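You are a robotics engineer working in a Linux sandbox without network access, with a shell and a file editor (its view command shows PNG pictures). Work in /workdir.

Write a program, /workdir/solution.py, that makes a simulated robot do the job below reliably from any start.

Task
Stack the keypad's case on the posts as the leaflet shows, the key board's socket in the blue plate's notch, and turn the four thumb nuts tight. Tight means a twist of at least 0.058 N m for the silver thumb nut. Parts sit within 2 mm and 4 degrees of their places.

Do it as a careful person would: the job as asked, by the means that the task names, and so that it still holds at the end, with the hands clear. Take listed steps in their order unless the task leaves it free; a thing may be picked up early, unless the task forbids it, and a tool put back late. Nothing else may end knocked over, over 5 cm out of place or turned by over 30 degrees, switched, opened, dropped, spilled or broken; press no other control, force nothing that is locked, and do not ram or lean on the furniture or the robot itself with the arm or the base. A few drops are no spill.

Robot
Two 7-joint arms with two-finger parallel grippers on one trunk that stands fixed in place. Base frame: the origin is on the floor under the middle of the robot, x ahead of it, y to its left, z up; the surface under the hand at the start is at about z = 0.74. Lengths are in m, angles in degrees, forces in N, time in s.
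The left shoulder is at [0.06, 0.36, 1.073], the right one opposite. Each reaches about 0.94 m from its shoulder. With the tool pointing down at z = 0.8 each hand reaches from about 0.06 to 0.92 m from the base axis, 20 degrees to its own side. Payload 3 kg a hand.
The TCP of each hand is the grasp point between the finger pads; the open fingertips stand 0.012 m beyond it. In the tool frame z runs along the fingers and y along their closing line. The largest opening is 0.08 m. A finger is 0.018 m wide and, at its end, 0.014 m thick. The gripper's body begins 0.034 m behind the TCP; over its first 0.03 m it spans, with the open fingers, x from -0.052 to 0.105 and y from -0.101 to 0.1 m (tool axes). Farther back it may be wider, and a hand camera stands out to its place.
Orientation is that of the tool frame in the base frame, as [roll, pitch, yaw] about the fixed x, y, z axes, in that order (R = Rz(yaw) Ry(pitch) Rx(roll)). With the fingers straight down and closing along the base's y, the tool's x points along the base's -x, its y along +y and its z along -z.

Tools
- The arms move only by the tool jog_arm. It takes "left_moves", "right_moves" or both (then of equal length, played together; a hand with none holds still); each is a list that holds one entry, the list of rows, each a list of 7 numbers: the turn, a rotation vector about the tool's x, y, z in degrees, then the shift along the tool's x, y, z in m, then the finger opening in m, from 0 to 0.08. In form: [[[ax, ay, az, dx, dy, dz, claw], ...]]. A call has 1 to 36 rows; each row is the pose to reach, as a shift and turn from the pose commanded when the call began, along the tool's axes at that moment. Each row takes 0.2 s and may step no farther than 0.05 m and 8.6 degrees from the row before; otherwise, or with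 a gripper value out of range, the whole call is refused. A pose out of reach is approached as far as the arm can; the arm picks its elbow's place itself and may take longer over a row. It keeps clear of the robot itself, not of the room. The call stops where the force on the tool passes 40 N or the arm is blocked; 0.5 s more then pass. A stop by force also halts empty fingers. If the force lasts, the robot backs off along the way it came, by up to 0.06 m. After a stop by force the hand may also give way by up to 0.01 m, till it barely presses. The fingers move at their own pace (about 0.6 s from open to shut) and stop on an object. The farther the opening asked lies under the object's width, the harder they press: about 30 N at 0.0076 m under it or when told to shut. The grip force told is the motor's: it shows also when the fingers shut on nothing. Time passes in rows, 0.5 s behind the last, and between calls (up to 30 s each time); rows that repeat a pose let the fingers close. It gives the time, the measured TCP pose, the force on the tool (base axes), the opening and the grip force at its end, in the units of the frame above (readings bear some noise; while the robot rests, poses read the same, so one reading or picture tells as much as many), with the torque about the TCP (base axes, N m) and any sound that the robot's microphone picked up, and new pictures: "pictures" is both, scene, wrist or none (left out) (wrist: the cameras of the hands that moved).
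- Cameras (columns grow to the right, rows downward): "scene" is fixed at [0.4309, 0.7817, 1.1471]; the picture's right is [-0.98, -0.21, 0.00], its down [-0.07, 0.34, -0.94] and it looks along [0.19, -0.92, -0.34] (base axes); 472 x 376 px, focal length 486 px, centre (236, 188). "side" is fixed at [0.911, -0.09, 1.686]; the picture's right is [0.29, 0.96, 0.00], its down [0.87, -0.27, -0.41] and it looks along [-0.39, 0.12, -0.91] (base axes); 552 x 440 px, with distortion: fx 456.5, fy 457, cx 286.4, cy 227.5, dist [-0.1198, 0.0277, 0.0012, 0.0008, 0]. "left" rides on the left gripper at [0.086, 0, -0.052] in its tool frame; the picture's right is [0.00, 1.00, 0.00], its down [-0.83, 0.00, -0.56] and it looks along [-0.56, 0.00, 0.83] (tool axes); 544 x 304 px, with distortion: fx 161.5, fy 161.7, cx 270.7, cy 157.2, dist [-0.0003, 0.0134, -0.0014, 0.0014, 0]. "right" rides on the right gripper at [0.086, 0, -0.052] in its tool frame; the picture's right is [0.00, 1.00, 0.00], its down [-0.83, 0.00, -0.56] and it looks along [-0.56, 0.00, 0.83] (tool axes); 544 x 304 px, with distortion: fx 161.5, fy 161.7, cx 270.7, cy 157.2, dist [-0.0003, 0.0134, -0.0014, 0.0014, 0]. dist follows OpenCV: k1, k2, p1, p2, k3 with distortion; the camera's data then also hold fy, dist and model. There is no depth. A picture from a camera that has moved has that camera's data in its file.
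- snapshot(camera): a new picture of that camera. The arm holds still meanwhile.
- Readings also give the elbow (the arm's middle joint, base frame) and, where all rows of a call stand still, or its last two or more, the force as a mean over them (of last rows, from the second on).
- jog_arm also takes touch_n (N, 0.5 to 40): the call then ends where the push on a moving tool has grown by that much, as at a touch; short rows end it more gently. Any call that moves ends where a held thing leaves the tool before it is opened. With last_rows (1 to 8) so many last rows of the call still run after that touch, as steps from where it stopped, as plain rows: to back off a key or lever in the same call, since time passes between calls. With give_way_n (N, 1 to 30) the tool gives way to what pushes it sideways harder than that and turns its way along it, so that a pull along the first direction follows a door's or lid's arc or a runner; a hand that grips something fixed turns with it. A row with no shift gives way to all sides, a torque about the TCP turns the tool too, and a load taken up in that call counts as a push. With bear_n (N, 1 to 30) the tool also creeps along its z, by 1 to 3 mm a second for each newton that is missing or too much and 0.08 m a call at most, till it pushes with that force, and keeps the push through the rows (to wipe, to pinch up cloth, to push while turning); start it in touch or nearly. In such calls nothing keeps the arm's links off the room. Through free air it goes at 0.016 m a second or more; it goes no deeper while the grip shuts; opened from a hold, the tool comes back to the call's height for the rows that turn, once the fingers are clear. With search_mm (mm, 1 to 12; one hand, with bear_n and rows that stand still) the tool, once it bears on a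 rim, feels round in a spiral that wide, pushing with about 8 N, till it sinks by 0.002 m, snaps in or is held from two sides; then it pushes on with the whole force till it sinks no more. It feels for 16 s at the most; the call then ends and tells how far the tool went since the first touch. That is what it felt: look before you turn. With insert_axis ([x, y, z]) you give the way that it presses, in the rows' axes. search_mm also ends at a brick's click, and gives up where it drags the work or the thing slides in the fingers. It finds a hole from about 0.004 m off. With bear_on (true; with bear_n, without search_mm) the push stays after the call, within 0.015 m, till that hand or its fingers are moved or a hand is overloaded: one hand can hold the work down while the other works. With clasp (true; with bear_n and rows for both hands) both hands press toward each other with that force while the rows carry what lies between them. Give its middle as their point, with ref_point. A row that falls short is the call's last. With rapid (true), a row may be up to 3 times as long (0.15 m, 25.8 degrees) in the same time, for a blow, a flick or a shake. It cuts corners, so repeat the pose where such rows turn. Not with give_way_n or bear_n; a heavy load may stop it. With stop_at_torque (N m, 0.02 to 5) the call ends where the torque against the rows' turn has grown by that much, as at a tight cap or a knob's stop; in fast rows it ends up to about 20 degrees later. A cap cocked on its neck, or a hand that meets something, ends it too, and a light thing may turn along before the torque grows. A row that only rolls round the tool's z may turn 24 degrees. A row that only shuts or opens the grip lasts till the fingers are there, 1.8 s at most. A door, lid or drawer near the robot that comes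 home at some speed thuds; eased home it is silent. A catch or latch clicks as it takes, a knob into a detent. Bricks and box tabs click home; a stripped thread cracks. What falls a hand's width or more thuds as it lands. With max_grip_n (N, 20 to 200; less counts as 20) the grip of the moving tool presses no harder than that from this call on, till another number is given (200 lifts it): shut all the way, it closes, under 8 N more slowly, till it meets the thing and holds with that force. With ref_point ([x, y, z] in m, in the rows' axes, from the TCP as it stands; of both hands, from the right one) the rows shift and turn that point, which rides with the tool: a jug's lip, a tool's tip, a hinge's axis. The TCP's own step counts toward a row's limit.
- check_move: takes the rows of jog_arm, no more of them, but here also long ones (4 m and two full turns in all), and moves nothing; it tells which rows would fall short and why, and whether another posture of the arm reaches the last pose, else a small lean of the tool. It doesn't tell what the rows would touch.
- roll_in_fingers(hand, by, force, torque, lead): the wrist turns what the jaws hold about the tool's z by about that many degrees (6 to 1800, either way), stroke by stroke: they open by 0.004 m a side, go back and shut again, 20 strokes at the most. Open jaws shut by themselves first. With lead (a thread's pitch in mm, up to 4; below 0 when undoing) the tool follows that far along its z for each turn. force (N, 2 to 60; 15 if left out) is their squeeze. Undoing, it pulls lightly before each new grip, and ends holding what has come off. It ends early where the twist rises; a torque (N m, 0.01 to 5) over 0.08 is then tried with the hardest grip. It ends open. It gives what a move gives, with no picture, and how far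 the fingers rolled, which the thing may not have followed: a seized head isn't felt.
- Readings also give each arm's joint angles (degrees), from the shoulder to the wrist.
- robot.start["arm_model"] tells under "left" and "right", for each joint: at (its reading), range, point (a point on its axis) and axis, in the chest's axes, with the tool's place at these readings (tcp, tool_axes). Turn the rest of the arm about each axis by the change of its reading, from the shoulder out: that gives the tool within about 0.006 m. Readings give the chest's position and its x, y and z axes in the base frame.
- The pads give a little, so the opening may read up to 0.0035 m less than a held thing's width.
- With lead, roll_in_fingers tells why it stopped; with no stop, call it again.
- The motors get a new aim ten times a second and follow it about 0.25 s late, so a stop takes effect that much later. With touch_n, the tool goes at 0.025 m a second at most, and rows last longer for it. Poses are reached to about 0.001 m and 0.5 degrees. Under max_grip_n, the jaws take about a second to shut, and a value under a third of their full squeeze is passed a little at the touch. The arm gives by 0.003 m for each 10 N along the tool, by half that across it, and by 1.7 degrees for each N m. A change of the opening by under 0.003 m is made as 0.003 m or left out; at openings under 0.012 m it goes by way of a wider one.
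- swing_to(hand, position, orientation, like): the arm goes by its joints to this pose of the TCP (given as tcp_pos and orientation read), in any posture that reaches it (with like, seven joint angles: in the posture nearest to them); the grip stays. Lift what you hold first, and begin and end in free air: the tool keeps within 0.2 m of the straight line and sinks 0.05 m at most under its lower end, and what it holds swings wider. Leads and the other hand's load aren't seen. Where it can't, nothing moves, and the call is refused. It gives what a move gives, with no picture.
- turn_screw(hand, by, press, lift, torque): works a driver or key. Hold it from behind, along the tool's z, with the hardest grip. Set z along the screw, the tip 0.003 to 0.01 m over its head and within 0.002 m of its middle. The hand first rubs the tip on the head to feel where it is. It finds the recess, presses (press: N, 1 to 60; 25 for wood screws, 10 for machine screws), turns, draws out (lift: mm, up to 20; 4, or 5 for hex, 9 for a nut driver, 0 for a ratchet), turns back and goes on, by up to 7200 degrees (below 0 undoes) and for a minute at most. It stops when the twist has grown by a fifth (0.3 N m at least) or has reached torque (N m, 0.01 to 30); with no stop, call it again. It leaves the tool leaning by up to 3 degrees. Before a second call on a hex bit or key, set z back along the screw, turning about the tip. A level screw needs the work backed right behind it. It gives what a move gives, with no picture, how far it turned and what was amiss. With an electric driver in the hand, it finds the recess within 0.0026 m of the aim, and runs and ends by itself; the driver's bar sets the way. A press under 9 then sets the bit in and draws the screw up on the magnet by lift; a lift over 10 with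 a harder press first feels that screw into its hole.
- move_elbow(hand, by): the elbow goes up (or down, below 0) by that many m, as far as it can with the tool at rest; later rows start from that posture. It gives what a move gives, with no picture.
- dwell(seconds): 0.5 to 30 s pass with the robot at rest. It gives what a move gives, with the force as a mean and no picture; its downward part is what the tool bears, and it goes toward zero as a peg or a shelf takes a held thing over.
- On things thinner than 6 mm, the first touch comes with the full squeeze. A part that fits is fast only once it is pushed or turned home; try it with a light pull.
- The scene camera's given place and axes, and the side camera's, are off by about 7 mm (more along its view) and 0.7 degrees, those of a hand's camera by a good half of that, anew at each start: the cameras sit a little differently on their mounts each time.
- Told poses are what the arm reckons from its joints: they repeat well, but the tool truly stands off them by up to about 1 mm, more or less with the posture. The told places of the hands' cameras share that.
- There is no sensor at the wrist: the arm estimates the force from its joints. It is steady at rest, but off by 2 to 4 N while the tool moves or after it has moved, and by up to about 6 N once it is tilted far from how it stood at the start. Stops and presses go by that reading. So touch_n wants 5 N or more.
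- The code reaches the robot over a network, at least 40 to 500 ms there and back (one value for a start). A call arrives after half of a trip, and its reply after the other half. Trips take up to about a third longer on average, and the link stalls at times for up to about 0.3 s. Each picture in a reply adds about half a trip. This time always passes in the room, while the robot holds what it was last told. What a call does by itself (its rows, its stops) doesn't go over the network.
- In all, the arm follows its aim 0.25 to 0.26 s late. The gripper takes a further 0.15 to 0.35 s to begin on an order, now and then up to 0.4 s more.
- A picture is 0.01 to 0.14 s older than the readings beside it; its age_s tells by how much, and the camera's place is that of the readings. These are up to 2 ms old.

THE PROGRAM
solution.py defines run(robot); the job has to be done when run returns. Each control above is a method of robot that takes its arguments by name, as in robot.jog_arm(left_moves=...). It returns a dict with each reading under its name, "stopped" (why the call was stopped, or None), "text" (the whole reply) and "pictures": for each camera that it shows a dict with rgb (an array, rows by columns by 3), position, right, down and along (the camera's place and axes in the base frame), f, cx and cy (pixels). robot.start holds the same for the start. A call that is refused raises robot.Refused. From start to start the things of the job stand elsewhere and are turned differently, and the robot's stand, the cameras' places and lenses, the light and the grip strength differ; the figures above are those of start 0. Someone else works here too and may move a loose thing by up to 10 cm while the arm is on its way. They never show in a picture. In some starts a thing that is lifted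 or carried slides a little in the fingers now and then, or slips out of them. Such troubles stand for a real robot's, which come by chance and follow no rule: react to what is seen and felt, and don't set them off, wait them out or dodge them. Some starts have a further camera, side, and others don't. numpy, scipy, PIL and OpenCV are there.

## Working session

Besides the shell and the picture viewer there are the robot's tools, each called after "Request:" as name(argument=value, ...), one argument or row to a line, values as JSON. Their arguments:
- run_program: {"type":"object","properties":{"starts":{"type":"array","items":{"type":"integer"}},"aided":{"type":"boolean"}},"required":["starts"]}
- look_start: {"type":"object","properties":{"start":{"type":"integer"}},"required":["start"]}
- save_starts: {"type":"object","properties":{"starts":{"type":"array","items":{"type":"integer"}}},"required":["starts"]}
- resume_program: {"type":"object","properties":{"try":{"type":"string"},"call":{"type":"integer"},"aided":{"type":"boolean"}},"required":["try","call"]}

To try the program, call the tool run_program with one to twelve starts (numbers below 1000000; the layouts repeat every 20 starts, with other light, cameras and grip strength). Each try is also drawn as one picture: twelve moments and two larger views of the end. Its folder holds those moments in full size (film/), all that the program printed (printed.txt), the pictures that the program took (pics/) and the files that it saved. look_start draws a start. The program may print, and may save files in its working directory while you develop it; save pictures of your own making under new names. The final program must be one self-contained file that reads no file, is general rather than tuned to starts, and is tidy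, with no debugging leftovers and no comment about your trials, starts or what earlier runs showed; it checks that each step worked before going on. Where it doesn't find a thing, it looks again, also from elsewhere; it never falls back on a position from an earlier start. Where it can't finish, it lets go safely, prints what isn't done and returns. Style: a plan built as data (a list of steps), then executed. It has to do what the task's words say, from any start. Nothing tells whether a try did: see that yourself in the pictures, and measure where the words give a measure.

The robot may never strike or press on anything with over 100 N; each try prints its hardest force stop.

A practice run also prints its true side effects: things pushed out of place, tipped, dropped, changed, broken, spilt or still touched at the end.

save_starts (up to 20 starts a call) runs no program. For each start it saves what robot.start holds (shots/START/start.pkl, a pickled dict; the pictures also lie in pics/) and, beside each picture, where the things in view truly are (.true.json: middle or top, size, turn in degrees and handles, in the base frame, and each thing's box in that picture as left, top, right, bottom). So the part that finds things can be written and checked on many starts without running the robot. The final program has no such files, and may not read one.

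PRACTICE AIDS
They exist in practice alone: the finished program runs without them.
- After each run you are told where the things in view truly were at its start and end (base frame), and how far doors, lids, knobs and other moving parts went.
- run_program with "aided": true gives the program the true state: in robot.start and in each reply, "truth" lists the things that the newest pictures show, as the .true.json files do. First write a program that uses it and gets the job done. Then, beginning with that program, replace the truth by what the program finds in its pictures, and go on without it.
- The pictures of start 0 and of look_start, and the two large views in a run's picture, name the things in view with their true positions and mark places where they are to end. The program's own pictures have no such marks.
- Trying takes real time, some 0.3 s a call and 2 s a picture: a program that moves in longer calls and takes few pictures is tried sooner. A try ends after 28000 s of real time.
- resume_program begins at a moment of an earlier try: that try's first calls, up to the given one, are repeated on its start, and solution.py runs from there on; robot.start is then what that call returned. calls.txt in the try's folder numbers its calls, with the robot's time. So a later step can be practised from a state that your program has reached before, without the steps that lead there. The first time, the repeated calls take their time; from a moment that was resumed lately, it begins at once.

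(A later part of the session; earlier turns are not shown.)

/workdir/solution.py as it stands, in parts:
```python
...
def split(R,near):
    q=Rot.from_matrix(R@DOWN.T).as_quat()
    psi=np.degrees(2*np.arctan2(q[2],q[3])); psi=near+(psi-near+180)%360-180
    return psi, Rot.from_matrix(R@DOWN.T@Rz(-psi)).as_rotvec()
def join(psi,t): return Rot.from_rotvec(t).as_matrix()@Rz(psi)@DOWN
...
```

Request:
resume_program(
  try="runs/008_start13",
  call=157,
  aided=true,
)

```text
start 13: the program ran to its end; ended at 595 s after 57 calls; force stops 0; side effects: none; picture: runs/009_start13/film.png
truly, at the start (base frame, m): purple case plate middle [0.618, 0.181, 0.758], turned -90.0 degrees; blue case plate middle [0.702, -0.281, 0.758], turned -90.0 degrees; white key board middle [0.702, 0.039, 0.768], turned -90.0 degrees; teal case plate middle [0.534, -0.281, 0.758], turned -90.0 degrees; green case plate middle [0.702, 0.181, 0.758], turned -90.0 degrees; yellow case plate middle [0.702, -0.139, 0.758], turned -90.0 degrees; orange case plate middle [0.534, 0.181, 0.758], turned -90.0 degrees; red case plate middle [0.618, -0.281, 0.758], turned -90.0 degrees; grey foam pad middle [0.534, 0.054, 0.758], turned -90.0 degrees; silver thumb nut middle [0.576, 0.049, 0.756], turned 82.0 degrees; silver thumb nut middle [0.52, -0.006, 0.756], turned 41.0 degrees; silver thumb nut middle [0.626, -0.161, 0.756], turned -115.0 degrees; silver thumb nut middle [0.566, -0.129, 0.756], turned 94.0 degrees; brass bottom plate middle [0.618, -0.05, 0.767], turned -90.0 degrees; black kit board middle [0.618, -0.05, 0.749], turned -90.0 degrees; leaflet middle [0.875, 0.0, 0.873], turned -96.0 degrees
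truly, at the end (base frame, m): purple case plate middle [0.618, -0.05, 0.758], turned -91.0 degrees; blue case plate middle [0.618, -0.049, 0.761], turned -91.0 degrees; white key board middle [0.618, -0.05, 0.773], turned -91.0 degrees; teal case plate middle [0.618, -0.05, 0.766], turned -91.0 degrees; green case plate middle [0.618, -0.05, 0.769], turned -91.0 degrees; yellow case plate middle [0.618, -0.049, 0.772], turned -91.0 degrees; orange case plate middle [0.618, -0.049, 0.774], turned -91.0 degrees; red case plate middle [0.618, -0.049, 0.777], turned -91.0 degrees; silver thumb nut middle [0.577, 0.049, 0.756], turned 82.0 degrees; silver thumb nut middle [0.52, -0.006, 0.756], turned 41.0 degrees; silver thumb nut middle [0.637, -0.099, 0.785], turned -151.0 degrees; silver thumb nut middle [0.566, -0.129, 0.756], turned 94.0 degrees; green plug middle [0.584, 0.535, 0.745], turned -90.0 degrees; green cable middle [0.488, 0.585, 0.743]; second keyboard half middle [0.698, 0.587, 0.761], turned -90.0 degrees
for -25.6
[([0.638, -0.1, 0.785], -149.0, 0, [0.778, 0.791]), ([0.618, -0.051, 0.767], -90.0, 0, [0.75, 0.785])]
rolled right [638.7 -99.7 800.8] [-180.0, -0.8, -142.2] f [ 0.9  1.5 -0.8] w 0.0249 0.2
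427.2 0.1 fingers rolled: 2.0 | strokes: 2 | stopped: the twist at the wrist rose to the torque asked for -19.7
[([0.638, -0.1, 0.785], -150.0, 0, [0.778, 0.791]), ([0.618, -0.051, 0.767], -90.0, 0, [0.75, 0.785])]
rolled right [ 637.5 -100.7  801.6] [-179.2, 0.4, 97.9] f [-0.3 -1.3  0.9] w 0.0249 0.0
436.9 0.15 fingers rolled: 120.0 | strokes: 2 92.2
[([0.637, -0.099, 0.785], -152.0, 0, [0.778, 0.791]), ([0.618, -0.05, 0.767], -91.0, 0, [0.75, 0.785])]
rolled right [ 638.  -100.1  801.7] [-179.1, 0.1, 97.8] f [ 1.2  0.9 -1.4] w 0.0249 0.1
458.0 0.2 fingers rolled: 120.0 | strokes: 2 93.0
[([0.638, -0.1, 0.785], -152.0, 0, [0.778, 0.791]), ([0.618, -0.05, 0.767], -91.0, 0, [0.75, 0.785])]
rolled right [637.7 -99.7 801.7] [-179.1, -0.1, 97.9] f [ 0.2  0.5 -0.5] w 0.0249 0.0
479.3 0.3 fingers rolled: 120.0 | strokes: 2 93.6
[([0.638, -0.1, 0.785], -152.0, 0, [0.778, 0.791]), ([0.618, -0.05, 0.767], -91.0, 0, [0.75, 0.785])]
rolled right [ 638.8 -100.2  800.4] [-179.7, -0.8, 149.1] f [0.6 0.5 0.2] w 0.0249 0.2
523.5 0.45 fingers rolled: 82.0 | strokes: 4 | stopped: it turns too hard, or the strokes slip, at about 0.29 N m 49.2
[([0.637, -0.099, 0.785], -151.0, 0, [0.778, 0.791]), ([0.618, -0.05, 0.767], -91.0, 0, [0.75, 0.785])]
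STOP stopped in row 6 (right hand): the force on the tool changed by as much as 
0 tcp above table 12.0
STOP stopped in row 5 (right hand): the force on the tool changed by as much as 
30 tcp above table 14.9
STOP stopped in row 14 (right hand): the force on the tool changed by as much as
45 tcp above table 14.9
STOP stopped in row 13 (right hand): the force on the tool changed by as much as
55 tcp above table 16.8
STOP stopped in row 10 (right hand): the force on the tool changed by as much as
65 tcp above table 28.1
STOP stopped in row 7 (right hand): the force on the tool changed by as much as 
75 tcp above table 38.1
STOP stopped in row 6 (right hand): the force on the tool changed by as much as 
-15 tcp above table 14.1
STOP stopped in row 14 (right hand): the force on the tool changed by as much as
-25 tcp above table 14.6
STOP stopped in row 14 (right hand): the force on the tool changed by as much as
-35 tcp above table 14.8
STOP stopped in row 9 (right hand): the force on the tool changed by as much as 
-45 tcp above table 32.3
```

```bash
cd /workdir; cut -c1-260 runs/009_start13/printed.txt | grep -v STOP
```

```text
[([0.638, -0.1, 0.785], -142.0, 0, [0.778, 0.791]), ([0.618, -0.051, 0.767], -90.0, 0, [0.75, 0.785])]
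rolled right [638.7 -99.7 800.8] [-179.9, -0.8, -135.5] f [ 0.2 -1.1 -0.2] w 0.0249 0.1
415.0 0.075 fingers rolled: 2.0 | strokes: 2 | stopped: the twist at the wrist rose to the torque asked for -25.6
[([0.638, -0.1, 0.785], -149.0, 0, [0.778, 0.791]), ([0.618, -0.051, 0.767], -90.0, 0, [0.75, 0.785])]
rolled right [638.7 -99.7 800.8] [-180.0, -0.8, -142.2] f [ 0.9  1.5 -0.8] w 0.0249 0.2
427.2 0.1 fingers rolled: 2.0 | strokes: 2 | stopped: the twist at the wrist rose to the torque asked for -19.7
[([0.638, -0.1, 0.785], -150.0, 0, [0.778, 0.791]), ([0.618, -0.051, 0.767], -90.0, 0, [0.75, 0.785])]
rolled right [ 637.5 -100.7  801.6] [-179.2, 0.4, 97.9] f [-0.3 -1.3  0.9] w 0.0249 0.0
436.9 0.15 fingers rolled: 120.0 | strokes: 2 92.2
[([0.637, -0.099, 0.785], -152.0, 0, [0.778, 0.791]), ([0.618, -0.05, 0.767], -91.0, 0, [0.75, 0.785])]
rolled right [ 638.  -100.1  801.7] [-179.1, 0.1, 97.8] f [ 1.2  0.9 -1.4] w 0.0249 0.1
458.0 0.2 fingers rolled: 120.0 | strokes: 2 93.0
[([0.638, -0.1, 0.785], -152.0, 0, [0.778, 0.791]), ([0.618, -0.05, 0.767], -91.0, 0, [0.75, 0.785])]
rolled right [637.7 -99.7 801.7] [-179.1, -0.1, 97.9] f [ 0.2  0.5 -0.5] w 0.0249 0.0
479.3 0.3 fingers rolled: 120.0 | strokes: 2 93.6
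[([0.638, -0.1, 0.785], -152.0, 0, [0.778, 0.791]), ([0.618, -0.05, 0.767], -91.0, 0, [0.75, 0.785])]
rolled right [ 638.8 -100.2  800.4] [-179.7, -0.8, 149.1] f [0.6 0.5 0.2] w 0.0249 0.2
523.5 0.45 fingers rolled: 82.0 | strokes: 4 | stopped: it turns too hard, or the strokes slip, at about 0.29 N m 49.2
[([0.637, -0.099, 0.785], -151.0, 0, [0.778, 0.791]), ([0.618, -0.05, 0.767], -91.0, 0, [0.75, 0.785])]
0 tcp above table 12.0
30 tcp above table 14.9
45 tcp above table 14.9
55 tcp above table 16.8
65 tcp above table 28.1
75 tcp above table 38.1
-15 tcp above table 14.1
-25 tcp above table 14.6
-35 tcp above table 14.8
-45 tcp above table 32.3
```

```bash
mkdir -p /workdir/src; cd /workdir; cat > src/a_base.py <<'E'
import cv2
import numpy as np
from scipy.optimize import least_squares, linear_sum_assignment, minimize
from scipy.spatial.transform import Rotation

MM = 0.001
UP = np.array([0.0, 0.0, 1.0])


class Trouble(Exception):
    """A step did not work; the message says what was seen or felt."""


# ---------------------------------------------------------------- poses (4 x 4 matrices)

def pose(position=(0, 0, 0), rotation=np.eye(3)):
    matrix = np.eye(4)
    matrix[:3, :3], matrix[:3, 3] = rotation, position
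    return matrix


def shift(x=0.0, y=0.0, z=0.0):
    return pose((x, y, z))


def turn(axis, degrees):
    return pose(rotation=Rotation.from_euler(axis, degrees, degrees=True).as_matrix())


def twist(six):
    """A shift in m followed by a rotation vector in radians, as a pose."""
    return pose(six[:3], cv2.Rodrigues(np.asarray(six[3:6], float))[0])


def inverse(matrix):
    back = matrix[:3, :3].T
    return pose(-back @ matrix[:3, 3], back)


def apply(matrix, points):
    return np.asarray(points) @ matrix[:3, :3].T + matrix[:3, 3]


def moved(matrix, position):
    return pose(position, matrix[:3, :3])


def raised(matrix, height):
    return shift(z=height) @ matrix


def unit(vectors):
    return vectors / (np.linalg.norm(vectors, axis=-1, keepdims=True) + 1e-12)


def wrap(degrees):
    return (degrees + 180) % 360 - 180


def heading(vector):
    return np.degrees(np.arctan2(vector[1], vector[0]))


def angle(a, b):
    return np.degrees(np.arccos(np.clip(unit(a) @ unit(b), -1, 1)))


def rotation_vector(matrix):
    return Rotation.from_matrix(matrix[:3, :3]).as_rotvec(degrees=True)


def gap(a, b):
    """Distance in m and angle in degrees between two poses."""
    return np.linalg.norm(a[:3, 3] - b[:3, 3]), np.linalg.norm(rotation_vector(inverse(a) @ b))


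DOWN = turn("y", 180)


def tool_pose(position, yaw=0.0, pitch=0.0):
    """Fingers down; at yaw 0 the camera looks along +x, and a positive pitch raises the camera."""
    return pose(position) @ turn("z", yaw) @ turn("y", pitch) @ DOWN


def yaw_and_lean(tool):
    """Splits a tool pose into its turn about the vertical and the lean that is left."""
    quaternion = Rotation.from_matrix((tool @ DOWN)[:3, :3]).as_quat()
    yaw = np.degrees(2 * np.arctan2(quaternion[2], quaternion[3]))
    return yaw, rotation_vector(tool @ DOWN @ turn("z", -yaw))
E
cat > tmp/hand0.py <<'E'

import pickle
class Hand:
    def __init__(self, robot, name):
        self.robot, self.name = robot, name
        self.side = 1 if name == "left" else -1
        start = robot.start
        self.shoulder = np.array(start["chest position"]) + np.array(start["arm_model"][name]["point"][1]) @ np.array(start["chest axes"])
        self.read(start)
        self.aim, self.claw = self.tool, 0.08

    def read(self, reply):
        self.reply = reply
        rotation = Rotation.from_euler("xyz", reply[self.name + "_orientation"], degrees=True).as_matrix()
        self.tool = pose(reply[self.name + "_tcp_pos"], rotation)
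        self.width = reply[self.name + "_width"]
        self.wrist = reply[self.name + "_joint angles"][6]

    def rows(self, poses):
        steps = [inverse(self.aim) @ p for p in poses]
        return [[*map(float, rotation_vector(s)), *map(float, s[:3, 3]), float(self.claw)] for s in steps]

    def play(self, poses, **options):
        self.read(self.robot.jog_arm(**{self.name + "_moves": [self.rows(poses)]}, **options))
        stopped = self.reply["stopped"]
        if stopped or gap(poses[-1], self.tool)[0] > 3 * MM:
            self.aim = self.tool
        else:
            error = inverse(poses[-1]) @ self.tool
            self.aim = poses[-1] @ twist(0.2 * np.r_[error[:3, 3], np.radians(rotation_vector(error))])
        return stopped

    def line(self, goal, step):
        (yaw0, lean0), (yaw1, lean1) = yaw_and_lean(self.aim), yaw_and_lean(goal)
        a, b = self.aim[:3, 3], goal[:3, 3]
        now = heading(a - self.shoulder) + self.side * self.wrist
        middle = heading(b - self.shoulder) - self.side * 45
        yaw0, yaw1 = now + wrap(yaw0 - now), middle + wrap(yaw1 - middle)
        count = int(max(np.linalg.norm(b - a) / step, (abs(yaw1 - yaw0) + np.linalg.norm(lean1 - lean0)) / 8)) + 1
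        return [twist(np.r_[a + t * (b - a), np.radians(lean0 + t * (lean1 - lean0))]) @ turn("z", yaw0 + t * (yaw1 - yaw0)) @ DOWN
                for t in np.arange(1, count + 1) / count]

    def go(self, goal, claw=None, step=0.04, hold=0, **options):
        if claw is not None: self.claw = claw
        poses = self.line(goal, step); poses += poses[-1:] * hold
        for i in range(0, len(poses), 21):
            stopped = self.play(poses[i:i + 21], **options)
            if stopped: return stopped
    def snap(self,name):
        o=self.robot.snapshot(camera=self.name)
        pickle.dump(dict(pic=o['pictures'][self.name],tool=self.tool,truth=o.get('truth'),w=self.width,hand=self.name),open(name+'.pkl','wb'))
        return o
def extra(o):
    return ' | '.join(l for l in o['text'].split('\n') if not l.startswith(('left_','right_','chest','clock')) and 'joints allow' not in l)
E
cat src/a_base.py tmp/hand0.py > solution.py; cat >> solution.py <<'E'
def run(robot):
    H=[Hand(robot,'left'),Hand(robot,'right')]
    T=list(robot.start['truth'])
    for h in H:
        h.go(tool_pose([0.5,0.19*h.side,1.02]))
    for h in H:
        T+=h.snap('far_'+h.name)['truth']
    things={}
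    for t in T: things[(t['name'],tuple(t['centre']))]=t
    pickle.dump(list(things.values()),open('truth.pkl','wb'))
    def get(n): return [t for k,t in things.items() if k[0]==n]
    b=np.array(get('black kit board')[0]['centre'])*[1,1,0]
    park=lambda h: tool_pose([0.42,0.48*h.side,1.0],-90*h.side)
    H[1].go(park(H[1]))
    for h in H:
        s=h.side
        c=b+[-0.06,0.231*s,0.83]
        for i,(d,yaw,pitch) in enumerate([((0,0,0.0),60,0),((0,0,0),-15,0),((0,0,0),-90,0),((0,0,0),-170,0),((-0.02,-0.05,0.05),-90,20)]):
            if i==0: h.go(tool_pose(c+[0,0,0.1],yaw*s))
            st=h.go(tool_pose(c+np.array(d)*[1,s,1],yaw*s,pitch)); h.snap(f'cal_{h.name}{i}')
        for i,(x,y) in enumerate([(-0.11,0.09),(0.0,0.09)]):
            h.go(tool_pose(b+[x,y*s,0.90],0,15)); h.snap(f'mid_{h.name}{i}')
        h.go(tool_pose(b+[0,0.02*s,0.83],-90*s)); h.snap(f'stack_{h.name}')
        print(h.name,'stack',np.round(h.tool[:3,3]-b,4),h.reply[h.name+'_joint angles'])
        h.go(tool_pose(b+[0,0.02*s,0.775],-90*s),claw=0.0)
        h.go(tool_pose(b+[0,0.02*s,0.76],-90*s),step=0.003,touch_n=7); print('touch',h.tool[2,3]-0.012)
        pickle.dump(h.tool,open(f'touch_{h.name}.pkl','wb'))
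        h.go(tool_pose(b+[0,0.02*s,0.83],-90*s)); h.claw=0.08
        if s==1:
            k=np.array(get('white key board')[0]['centre'])
            for i,yaw in enumerate((0,-70)):
                h.go(tool_pose([min(k[0],b[0]+0.06)-0.01,k[1]+0.02*i,0.85],yaw,-5)); h.snap(f'key{i}')
            h.go(tool_pose(b+[-0.084,0.104,0.82],-90)); h.snap('foam')
        for j,t in enumerate(get('silver thumb nut')):
            n=np.array(t['centre'])
            if (n[1]>0)==(s==1):
                for i,yaw in enumerate((0,-90*s)):
                    h.go(moved(tool_pose([0,0,0],yaw),[0,0,0.81]+n*[1,1,0]+turn('z',yaw)[:3,:3]@[0.03 if n[0]-b[0]<0.03 else -0.02,0,0])); h.snap(f'nut{j}_{i}')
        if s==1:
            rows=h.rows([tool_pose([0.7,0,0.85],-90),tool_pose([0.718,-0.1,0.77],-90),tool_pose([0.82,0,0.77],-90),tool_pose([0.6,0,0.77],-90,50)])
            o=robot.check_move(left_moves=[rows]); print({k:v for k,v in o.items()})
            o=robot.check_move(left_moves=[rows[:1]]); print({k:v for k,v in o.items()})
        h.go(raised(h.aim,0.08)); h.go(park(h))
E
```

```text
(no output)
```

Request:
run_program(
  starts=[21,23,24,25,28,29,30,32,34,37,38,39],
  aided=true,
)

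```text
start 21: the program ran to its end; ended at 107 s after 73 calls; force stops 0; side effects: none; picture: runs/010_start21/film.png
truly, at the start (base frame, m): purple case plate middle [0.568, 0.231, 0.758], turned -90.0 degrees; blue case plate middle [0.652, -0.231, 0.758], turned -90.0 degrees; white key board middle [0.661, 0.1, 0.768], turned 78.0 degrees; teal case plate middle [0.484, -0.231, 0.758], turned -90.0 degrees; green case plate middle [0.652, 0.231, 0.758], turned -90.0 degrees; yellow case plate middle [0.652, -0.089, 0.758], turned -90.0 degrees; orange case plate middle [0.484, 0.231, 0.758], turned -90.0 degrees; red case plate middle [0.568, -0.231, 0.758], turned -90.0 degrees; grey foam pad middle [0.484, 0.104, 0.758], turned -90.0 degrees; silver thumb nut middle [0.465, -0.013, 0.756], turned -46.0 degrees; silver thumb nut middle [0.517, -0.025, 0.756], turned 38.0 degrees; silver thumb nut middle [0.469, -0.099, 0.756], turned -4.0 degrees; silver thumb nut middle [0.421, -0.144, 0.748], turned 18.0 degrees; brass bottom plate middle [0.568, 0.0, 0.767], turned -90.0 degrees; black kit board middle [0.568, 0.0, 0.749], turned -90.0 degrees; green plug middle [0.534, 0.585, 0.745], turned -90.0 degrees
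truly, at the end (base frame, m): purple case plate middle [0.568, 0.231, 0.758], turned -90.0 degrees; blue case plate middle [0.652, -0.231, 0.758], turned -90.0 degrees; white key board middle [0.661, 0.1, 0.768], turned 78.0 degrees; teal case plate middle [0.484, -0.231, 0.758], turned -90.0 degrees; green case plate middle [0.652, 0.231, 0.758], turned -90.0 degrees; yellow case plate middle [0.652, -0.089, 0.758], turned -90.0 degrees; orange case plate middle [0.484, 0.231, 0.758], turned -90.0 degrees; red case plate middle [0.568, -0.231, 0.758], turned -90.0 degrees; grey foam pad middle [0.484, 0.104, 0.758], turned -90.0 degrees; silver thumb nut middle [0.465, -0.013, 0.756], turned -46.0 degrees; silver thumb nut middle [0.517, -0.025, 0.756], turned 38.0 degrees; silver thumb nut middle [0.469, -0.099, 0.756], turned -4.0 degrees; silver thumb nut middle [0.421, -0.144, 0.748], turned 18.0 degrees; green cable middle [0.438, 0.635, 0.743]; second keyboard half middle [0.648, 0.637, 0.761], turned -90.0 degrees
n reach': '', 'truth': [{'name': 'purple case plate', 'centre': [0.568, 0.231, 0.758], 'size': [0.112, 0.054, 0.003], 'yaw': -90.0, 'tilt': 0, 'foot_top_z': [0.757, 0.76]}, {'name': 'blue case plate', 'centre': [0.652, -0.231, 0.758], 'size': [0.112, 0.054, 0.003], 'yaw': -90.0, 'tilt': 0, 'foot_top_z': [0.757, 0.76]}, {'name': 'white key board', 'centre': [0.661, 0.1, 0.768], 'size': [0.112, 0.054, 0.026], 'yaw': 78.0, 'tilt': 0, 'foot_top_z': [0.754, 0.781]}, {'name': 'teal case plate', 'centre': [0.484, -0.231, 0.758], 'size': [0.112, 0.054, 0.003], 'yaw': -90.0, 'tilt': 0, 'foot_top_z': [0.757, 0.76]}, {'name': 'green case plate', 'centre': [0.652, 0.231, 0.758], 'size': [0.112, 0.054, 0.003], 'yaw': -90.0, 'tilt': 0, 'foot_top_z': [0.757, 0.76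]}, {'name': 'yellow case plate', 'centre': [0.652, -0.089, 0.758], 'size': [0.112, 0.054, 0.003], 'yaw': -90.0, 'tilt': 0, 'foot_top_z': [0.757, 0.76]}, {'name': 'orange case plate', 'centre': [0.484, 0.231, 0.758], 'size': [0.112, 0.054, 0.003], 'yaw': -90.0, 'tilt': 0, 'foot_top_z': [0.757, 0.76]}, {'name': 'red case plate', 'centre': [0.568, -0.231, 0.758], 'size': [0.112, 0.054, 0.003], 'yaw': -90.0, 'tilt': 0, 'foot_top_z': [0.757, 0.76]}, {'name': 'grey foam pad', 'centre': [0.484, 0.104, 0.758], 'size': [0.073, 0.027, 0.003], 'yaw': -90.0, 'tilt': 0, 'foot_top_z': [0.757, 0.76]}, {'name': 'silver thumb nut', 'centre': [0.465, -0.013, 0.756], 'size': [0.016, 0.016, 0.013], 'yaw': -46.0, 'tilt': 0, 'foot_top_z': [0.75, 0.763]}, {'name': 'silver thumb nut', 'centre': [0.517, -0.025, 0.756], 'size': [0.016, 0.016, 0.013], 'yaw': 38.0, 'tilt': 0, 'foot_top_z': [0.75, 0.763]}, {'name': 'silver thumb nut', 'centre': [0.469, -0.099, 0.756], 'size': [0.016, 0.016, 0.013], 'yaw': -4.0, 'tilt': 0, 'foot_top_z': [0.75, 0.763]}, {'name': 'silver thumb nut', 'centre': [0.421, -0.144, 0.748], 'size': [0.016, 0.016, 0.013], 'yaw': 18.0, 'tilt': 51, 'foot_top_z': [0.735, 0.761]}, {'name': 'brass bottom plate', 'centre': [0.568, 0.0, 0.767], 'size': [0.112, 0.054, 0.035], 'yaw': -90.0, 'tilt': 0, 'foot_top_z': [0.75, 0.785]}, {'name': 'black kit board', 'centre': [0.568, 0.0, 0.749], 'size': [0.58, 0.23, 0.018], 'yaw': -90.0, 'tilt': 0, 'foot_top_z': [0.74, 0.758]}, {'name': 'leaflet', 'centre': [0.814, 0.053, 0.873], 'size': [0.42, 0.193, 0.265], 'yaw': -89.0, 'tilt': 0, 'foot_top_z': [0.74, 1.005]}], 'pictures': {}}
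right stack [ 2.000e-04 -1.930e-02  8.298e-01] [-4.1, 39.5, 39.4, 111.4, -36.9, 42.3, -32.7]
touch 0.7567

start 23: the program ran to its end; ended at 143 s after 73 calls; force stops 0; side effects: none; picture: runs/010_start23/film.png
truly, at the start (base frame, m): purple case plate middle [0.718, 0.331, 0.758], turned -90.0 degrees; blue case plate middle [0.802, -0.131, 0.758], turned -90.0 degrees; white key board middle [0.758, 0.214, 0.765], turned 178.0 degrees; teal case plate middle [0.634, -0.131, 0.758], turned -90.0 degrees; green case plate middle [0.802, 0.331, 0.758], turned -90.0 degrees; yellow case plate middle [0.802, 0.011, 0.758], turned -90.0 degrees; orange case plate middle [0.634, 0.331, 0.758], turned -90.0 degrees; red case plate middle [0.718, -0.131, 0.758], turned -90.0 degrees; grey foam pad middle [0.634, 0.204, 0.758], turned -90.0 degrees; silver thumb nut middle [0.67, 0.186, 0.756], turned -101.0 degrees; silver thumb nut middle [0.658, 0.07, 0.756], turned -111.0 degrees; silver thumb nut middle [0.672, -0.008, 0.756], turned 100.0 degrees; silver thumb nut middle [0.586, 0.218, 0.748], turned 85.0 degrees; brass bottom plate middle [0.718, 0.1, 0.767], turned -90.0 degrees; black kit board middle [0.718, 0.1, 0.749], turned -90.0 degrees
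truly, at the end (base frame, m): purple case plate middle [0.718, 0.331, 0.758], turned -90.0 degrees; blue case plate middle [0.802, -0.131, 0.758], turned -90.0 degrees; white key board middle [0.758, 0.214, 0.765], turned 178.0 degrees; teal case plate middle [0.634, -0.131, 0.758], turned -90.0 degrees; green case plate middle [0.802, 0.331, 0.758], turned -90.0 degrees; yellow case plate middle [0.802, 0.011, 0.758], turned -90.0 degrees; orange case plate middle [0.634, 0.331, 0.758], turned -90.0 degrees; red case plate middle [0.718, -0.131, 0.758], turned -90.0 degrees; grey foam pad middle [0.634, 0.204, 0.758], turned -90.0 degrees; silver thumb nut middle [0.67, 0.186, 0.756], turned -101.0 degrees; silver thumb nut middle [0.658, 0.07, 0.756], turned -111.0 degrees; silver thumb nut middle [0.672, -0.008, 0.756], turned 100.0 degrees; silver thumb nut middle [0.586, 0.218, 0.748], turned 85.0 degrees; green cable middle [0.588, 0.735, 0.743]
 in reach': '', 'truth': [{'name': 'purple case plate', 'centre': [0.718, 0.331, 0.758], 'size': [0.112, 0.054, 0.003], 'yaw': -90.0, 'tilt': 0, 'foot_top_z': [0.757, 0.76]}, {'name': 'blue case plate', 'centre': [0.802, -0.131, 0.758], 'size': [0.112, 0.054, 0.003], 'yaw': -90.0, 'tilt': 0, 'foot_top_z': [0.757, 0.76]}, {'name': 'white key board', 'centre': [0.758, 0.214, 0.765], 'size': [0.112, 0.054, 0.026], 'yaw': 178.0, 'tilt': 5, 'foot_top_z': [0.747, 0.783]}, {'name': 'teal case plate', 'centre': [0.634, -0.131, 0.758], 'size': [0.112, 0.054, 0.003], 'yaw': -90.0, 'tilt': 0, 'foot_top_z': [0.757, 0.76]}, {'name': 'green case plate', 'centre': [0.802, 0.331, 0.758], 'size': [0.112, 0.054, 0.003], 'yaw': -90.0, 'tilt': 0, 'foot_top_z': [0.757, 0.76]}, {'name': 'yellow case plate', 'centre': [0.802, 0.011, 0.758],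 'size': [0.112, 0.054, 0.003], 'yaw': -90.0, 'tilt': 0, 'foot_top_z': [0.757, 0.76]}, {'name': 'orange case plate', 'centre': [0.634, 0.331, 0.758], 'size': [0.112, 0.054, 0.003], 'yaw': -90.0, 'tilt': 0, 'foot_top_z': [0.757, 0.76]}, {'name': 'red case plate', 'centre': [0.718, -0.131, 0.758], 'size': [0.112, 0.054, 0.003], 'yaw': -90.0, 'tilt': 0, 'foot_top_z': [0.757, 0.76]}, {'name': 'grey foam pad', 'centre': [0.634, 0.204, 0.758], 'size': [0.073, 0.027, 0.003], 'yaw': -90.0, 'tilt': 0, 'foot_top_z': [0.757, 0.76]}, {'name': 'silver thumb nut', 'centre': [0.67, 0.186, 0.756], 'size': [0.016, 0.016, 0.013], 'yaw': -101.0, 'tilt': 0, 'foot_top_z': [0.75, 0.763]}, {'name': 'silver thumb nut', 'centre': [0.658, 0.07, 0.756], 'size': [0.016, 0.016, 0.013], 'yaw': -111.0, 'tilt': 0, 'foot_top_z': [0.75, 0.763]}, {'name': 'silver thumb nut', 'centre': [0.672, -0.008, 0.756], 'size': [0.016, 0.016, 0.013], 'yaw': 100.0, 'tilt': 0, 'foot_top_z': [0.75, 0.763]}, {'name': 'silver thumb nut', 'centre': [0.586, 0.218, 0.748], 'size': [0.016, 0.016, 0.013], 'yaw': 85.0, 'tilt': 90, 'foot_top_z': [0.74, 0.756]}, {'name': 'brass bottom plate', 'centre': [0.718, 0.1, 0.767], 'size': [0.112, 0.054, 0.035], 'yaw': -90.0, 'tilt': 0, 'foot_top_z': [0.75, 0.785]}, {'name': 'black kit board', 'centre': [0.718, 0.1, 0.749], 'size': [0.58, 0.23, 0.018], 'yaw': -90.0, 'tilt': 0, 'foot_top_z': [0.74, 0.758]}, {'name': 'leaflet', 'centre': [0.956, 0.084, 0.873], 'size': [0.42, 0.193, 0.265], 'yaw': -88.0, 'tilt': 0, 'foot_top_z': [0.74, 1.005]}], 'pictures': {}}
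right stack [ 5.000e-04 -2.020e-02  8.307e-01] [26.4, 66.4, 14.8, 49.9, -15.0, 65.1, -51.2]
touch 0.757

start 24: the program ran to its end; ended at 128 s after 73 calls; force stops 0; side effects: none; picture: runs/010_start24/film.png
truly, at the start (base frame, m): purple case plate middle [0.718, 0.131, 0.758], turned -90.0 degrees; blue case plate middle [0.802, -0.331, 0.758], turned -90.0 degrees; white key board middle [0.802, -0.011, 0.768], turned -90.0 degrees; teal case plate middle [0.634, -0.331, 0.758], turned -90.0 degrees; green case plate middle [0.802, 0.131, 0.758], turned -90.0 degrees; yellow case plate middle [0.802, -0.189, 0.758], turned -90.0 degrees; orange case plate middle [0.634, 0.131, 0.758], turned -90.0 degrees; red case plate middle [0.718, -0.331, 0.758], turned -90.0 degrees; grey foam pad middle [0.634, 0.004, 0.758], turned -90.0 degrees; silver thumb nut middle [0.614, -0.107, 0.756], turned -38.0 degrees; silver thumb nut middle [0.703, -0.001, 0.756], turned 172.0 degrees; silver thumb nut middle [0.624, -0.18, 0.756], turned -112.0 degrees; silver thumb nut middle [0.711, -0.197, 0.756], turned 170.0 degrees; brass bottom plate middle [0.718, -0.1, 0.767], turned -90.0 degrees; black kit board middle [0.718, -0.1, 0.749], turned -90.0 degrees
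truly, at the end (base frame, m): purple case plate middle [0.718, 0.131, 0.758], turned -90.0 degrees; blue case plate middle [0.802, -0.331, 0.758], turned -90.0 degrees; white key board middle [0.802, -0.011, 0.768], turned -90.0 degrees; teal case plate middle [0.634, -0.331, 0.758], turned -90.0 degrees; green case plate middle [0.802, 0.131, 0.758], turned -90.0 degrees; yellow case plate middle [0.802, -0.189, 0.758], turned -90.0 degrees; orange case plate middle [0.634, 0.131, 0.758], turned -90.0 degrees; red case plate middle [0.718, -0.331, 0.758], turned -90.0 degrees; grey foam pad middle [0.634, 0.004, 0.758], turned -90.0 degrees; silver thumb nut middle [0.614, -0.107, 0.756], turned -38.0 degrees; silver thumb nut middle [0.703, -0.001, 0.756], turned 172.0 degrees; silver thumb nut middle [0.624, -0.18, 0.756], turned -112.0 degrees; silver thumb nut middle [0.711, -0.197, 0.756], turned 170.0 degrees; green cable middle [0.588, 0.535, 0.743]
uth': [{'name': 'purple case plate', 'centre': [0.718, 0.131, 0.758], 'size': [0.112, 0.054, 0.003], 'yaw': -90.0, 'tilt': 0, 'foot_top_z': [0.757, 0.76]}, {'name': 'blue case plate', 'centre': [0.802, -0.331, 0.758], 'size': [0.112, 0.054, 0.003], 'yaw': -90.0, 'tilt': 0, 'foot_top_z': [0.757, 0.76]}, {'name': 'white key board', 'centre': [0.802, -0.011, 0.768], 'size': [0.112, 0.054, 0.026], 'yaw': -90.0, 'tilt': 0, 'foot_top_z': [0.754, 0.781]}, {'name': 'teal case plate', 'centre': [0.634, -0.331, 0.758], 'size': [0.112, 0.054, 0.003], 'yaw': -90.0, 'tilt': 0, 'foot_top_z': [0.757, 0.76]}, {'name': 'green case plate', 'centre': [0.802, 0.131, 0.758], 'size': [0.112, 0.054, 0.003], 'yaw': -90.0, 'tilt': 0, 'foot_top_z': [0.757, 0.76]}, {'name': 'yellow case plate', 'centre': [0.802, -0.189, 0.758], 'size': [0.112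, 0.054, 0.003], 'yaw': -90.0, 'tilt': 0, 'foot_top_z': [0.757, 0.76]}, {'name': 'orange case plate', 'centre': [0.634, 0.131, 0.758], 'size': [0.112, 0.054, 0.003], 'yaw': -90.0, 'tilt': 0, 'foot_top_z': [0.757, 0.76]}, {'name': 'red case plate', 'centre': [0.718, -0.331, 0.758], 'size': [0.112, 0.054, 0.003], 'yaw': -90.0, 'tilt': 0, 'foot_top_z': [0.757, 0.76]}, {'name': 'grey foam pad', 'centre': [0.634, 0.004, 0.758], 'size': [0.073, 0.027, 0.003], 'yaw': -90.0, 'tilt': 0, 'foot_top_z': [0.757, 0.76]}, {'name': 'silver thumb nut', 'centre': [0.614, -0.107, 0.756], 'size': [0.016, 0.016, 0.013], 'yaw': -38.0, 'tilt': 0, 'foot_top_z': [0.75, 0.763]}, {'name': 'silver thumb nut', 'centre': [0.703, -0.001, 0.756], 'size': [0.016, 0.016, 0.013], 'yaw': 172.0, 'tilt': 0, 'foot_top_z': [0.75, 0.763]}, {'name': 'silver thumb nut', 'centre': [0.624, -0.18, 0.756], 'size': [0.016, 0.016, 0.013], 'yaw': -112.0, 'tilt': 0, 'foot_top_z': [0.75, 0.763]}, {'name': 'silver thumb nut', 'centre': [0.711, -0.197, 0.756], 'size': [0.016, 0.016, 0.013], 'yaw': 170.0, 'tilt': 0, 'foot_top_z': [0.75, 0.763]}, {'name': 'brass bottom plate', 'centre': [0.718, -0.1, 0.767], 'size': [0.112, 0.054, 0.035], 'yaw': -90.0, 'tilt': 0, 'foot_top_z': [0.75, 0.785]}, {'name': 'black kit board', 'centre': [0.718, -0.1, 0.749], 'size': [0.58, 0.23, 0.018], 'yaw': -90.0, 'tilt': 0, 'foot_top_z': [0.74, 0.758]}, {'name': 'leaflet', 'centre': [0.98, -0.12, 0.873], 'size': [0.42, 0.193, 0.265], 'yaw': -93.0, 'tilt': 0, 'foot_top_z': [0.74, 1.005]}], 'pictures': {}}
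right stack [-8.000e-04 -1.940e-02  8.296e-01] [-0.6, 47.2, 25.1, 89.6, -24.5, 48.5, -56.5]
touch 0.7565999999999999

start 25: the program ran to its end; ended at 124 s after 73 calls; force stops 0; side effects: none; picture: runs/010_start25/film.png
truly, at the start (base frame, m): purple case plate middle [0.718, 0.181, 0.758], turned -90.0 degrees; blue case plate middle [0.802, -0.281, 0.758], turned -90.0 degrees; white key board middle [0.767, 0.082, 0.766], turned 179.0 degrees; teal case plate middle [0.634, -0.281, 0.758], turned -90.0 degrees; green case plate middle [0.802, 0.181, 0.758], turned -90.0 degrees; yellow case plate middle [0.802, -0.139, 0.758], turned -90.0 degrees; orange case plate middle [0.634, 0.181, 0.758], turned -90.0 degrees; red case plate middle [0.718, -0.281, 0.758], turned -90.0 degrees; grey foam pad middle [0.634, 0.054, 0.758], turned -90.0 degrees; silver thumb nut middle [0.682, 0.071, 0.756], turned -116.0 degrees; silver thumb nut middle [0.681, 0.03, 0.756], turned 32.0 degrees; silver thumb nut middle [0.58, -0.001, 0.746], turned 102.0 degrees; silver thumb nut middle [0.593, -0.051, 0.746], turned -114.0 degrees; brass bottom plate middle [0.718, -0.05, 0.767], turned -90.0 degrees; black kit board middle [0.718, -0.05, 0.749], turned -90.0 degrees; green plug middle [0.684, 0.535, 0.745], turned -90.0 degrees
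truly, at the end (base frame, m): purple case plate middle [0.718, 0.181, 0.758], turned -90.0 degrees; blue case plate middle [0.802, -0.281, 0.758], turned -90.0 degrees; white key board middle [0.767, 0.082, 0.766], turned 179.0 degrees; teal case plate middle [0.634, -0.281, 0.758], turned -90.0 degrees; green case plate middle [0.802, 0.181, 0.758], turned -90.0 degrees; yellow case plate middle [0.802, -0.139, 0.758], turned -90.0 degrees; orange case plate middle [0.634, 0.181, 0.758], turned -90.0 degrees; red case plate middle [0.718, -0.281, 0.758], turned -90.0 degrees; grey foam pad middle [0.634, 0.054, 0.758], turned -90.0 degrees; silver thumb nut middle [0.682, 0.071, 0.756], turned -116.0 degrees; silver thumb nut middle [0.681, 0.03, 0.756], turned 32.0 degrees; silver thumb nut middle [0.58, -0.001, 0.746], turned 102.0 degrees; silver thumb nut middle [0.593, -0.051, 0.746], turned -114.0 degrees; green cable middle [0.588, 0.585, 0.743]; green plug middle [0.684, 0.535, 0.745], turned -90.0 degrees; green plug middle [0.684, 0.635, 0.745], turned -90.0 degrees
h': '', 'truth': [{'name': 'purple case plate', 'centre': [0.718, 0.181, 0.758], 'size': [0.112, 0.054, 0.003], 'yaw': -90.0, 'tilt': 0, 'foot_top_z': [0.757, 0.76]}, {'name': 'blue case plate', 'centre': [0.802, -0.281, 0.758], 'size': [0.112, 0.054, 0.003], 'yaw': -90.0, 'tilt': 0, 'foot_top_z': [0.757, 0.76]}, {'name': 'white key board', 'centre': [0.767, 0.082, 0.766], 'size': [0.112, 0.054, 0.026], 'yaw': 179.0, 'tilt': 5, 'foot_top_z': [0.747, 0.784]}, {'name': 'teal case plate', 'centre': [0.634, -0.281, 0.758], 'size': [0.112, 0.054, 0.003], 'yaw': -90.0, 'tilt': 0, 'foot_top_z': [0.757, 0.76]}, {'name': 'green case plate', 'centre': [0.802, 0.181, 0.758], 'size': [0.112, 0.054, 0.003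], 'yaw': -90.0, 'tilt': 0, 'foot_top_z': [0.757, 0.76]}, {'name': 'yellow case plate', 'centre': [0.802, -0.139, 0.758], 'size': [0.112, 0.054, 0.003], 'yaw': -90.0, 'tilt': 0, 'foot_top_z': [0.757, 0.76]}, {'name': 'orange case plate', 'centre': [0.634, 0.181, 0.758], 'size': [0.112, 0.054, 0.003], 'yaw': -90.0, 'tilt': 0, 'foot_top_z': [0.757, 0.76]}, {'name': 'red case plate', 'centre': [0.718, -0.281, 0.758], 'size': [0.112, 0.054, 0.003], 'yaw': -90.0, 'tilt': 0, 'foot_top_z': [0.757, 0.76]}, {'name': 'grey foam pad', 'centre': [0.634, 0.054, 0.758], 'size': [0.073, 0.027, 0.003], 'yaw': -90.0, 'tilt': 0, 'foot_top_z': [0.757, 0.76]}, {'name': 'silver thumb nut', 'centre': [0.682, 0.071, 0.756], 'size': [0.016, 0.016, 0.013], 'yaw': -116.0, 'tilt': 0, 'foot_top_z': [0.75, 0.763]}, {'name': 'silver thumb nut', 'centre': [0.681, 0.03, 0.756], 'size': [0.016, 0.016, 0.013], 'yaw': 32.0, 'tilt': 0, 'foot_top_z': [0.75, 0.763]}, {'name': 'silver thumb nut', 'centre': [0.58, -0.001, 0.746], 'size': [0.016, 0.016, 0.013], 'yaw': 102.0, 'tilt': 180, 'foot_top_z': [0.74, 0.753]}, {'name': 'silver thumb nut', 'centre': [0.593, -0.051, 0.746], 'size': [0.016, 0.016, 0.013], 'yaw': -114.0, 'tilt': 0, 'foot_top_z': [0.74, 0.753]}, {'name': 'brass bottom plate', 'centre': [0.718, -0.05, 0.767], 'size': [0.112, 0.054, 0.035], 'yaw': -90.0, 'tilt': 0, 'foot_top_z': [0.75, 0.785]}, {'name': 'black kit board', 'centre': [0.718, -0.05, 0.749], 'size': [0.58, 0.23, 0.018], 'yaw': -90.0, 'tilt': 0, 'foot_top_z': [0.74, 0.758]}, {'name': 'leaflet', 'centre': [0.982, -0.079, 0.873], 'size': [0.42, 0.193, 0.265], 'yaw': -91.0, 'tilt': 0, 'foot_top_z': [0.74, 1.005]}], 'pictures': {}}
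right stack [ 2.000e-04 -2.010e-02  8.296e-01] [6.7, 49.8, 21.9, 83.4, -21.3, 51.0, -55.0]
touch 0.7574

start 28: the program ran to its end; ended at 102 s after 73 calls; force stops 0; side effects: none; picture: runs/010_start28/film.png
truly, at the start (base frame, m): purple case plate middle [0.668, 0.231, 0.758], turned -90.0 degrees; blue case plate middle [0.752, -0.231, 0.758], turned -90.0 degrees; white key board middle [0.706, 0.118, 0.765], turned 6.0 degrees; teal case plate middle [0.584, -0.231, 0.758], turned -90.0 degrees; green case plate middle [0.752, 0.231, 0.758], turned -90.0 degrees; yellow case plate middle [0.752, -0.089, 0.758], turned -90.0 degrees; orange case plate middle [0.584, 0.231, 0.758], turned -90.0 degrees; red case plate middle [0.668, -0.231, 0.758], turned -90.0 degrees; grey foam pad middle [0.584, 0.104, 0.758], turned -90.0 degrees; silver thumb nut middle [0.584, 0.007, 0.756], turned 139.0 degrees; silver thumb nut middle [0.584, -0.028, 0.756], turned -90.0 degrees; silver thumb nut middle [0.63, -0.121, 0.756], turned -13.0 degrees; silver thumb nut middle [0.672, -0.116, 0.756], turned 11.0 degrees; brass bottom plate middle [0.668, 0.0, 0.767], turned -90.0 degrees; black kit board middle [0.668, 0.0, 0.749], turned -90.0 degrees
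truly, at the end (base frame, m): purple case plate middle [0.668, 0.231, 0.758], turned -90.0 degrees; blue case plate middle [0.752, -0.231, 0.758], turned -90.0 degrees; white key board middle [0.706, 0.118, 0.765], turned 6.0 degrees; teal case plate middle [0.584, -0.231, 0.758], turned -90.0 degrees; green case plate middle [0.752, 0.231, 0.758], turned -90.0 degrees; yellow case plate middle [0.752, -0.089, 0.758], turned -90.0 degrees; orange case plate middle [0.584, 0.231, 0.758], turned -90.0 degrees; red case plate middle [0.668, -0.231, 0.758], turned -90.0 degrees; grey foam pad middle [0.584, 0.104, 0.758], turned -90.0 degrees; silver thumb nut middle [0.584, 0.007, 0.756], turned 139.0 degrees; silver thumb nut middle [0.584, -0.028, 0.756], turned -90.0 degrees; silver thumb nut middle [0.63, -0.121, 0.756], turned -13.0 degrees; silver thumb nut middle [0.672, -0.116, 0.756], turned 11.0 degrees; green cable middle [0.538, 0.635, 0.743]; second keyboard half middle [0.748, 0.637, 0.761], turned -90.0 degrees
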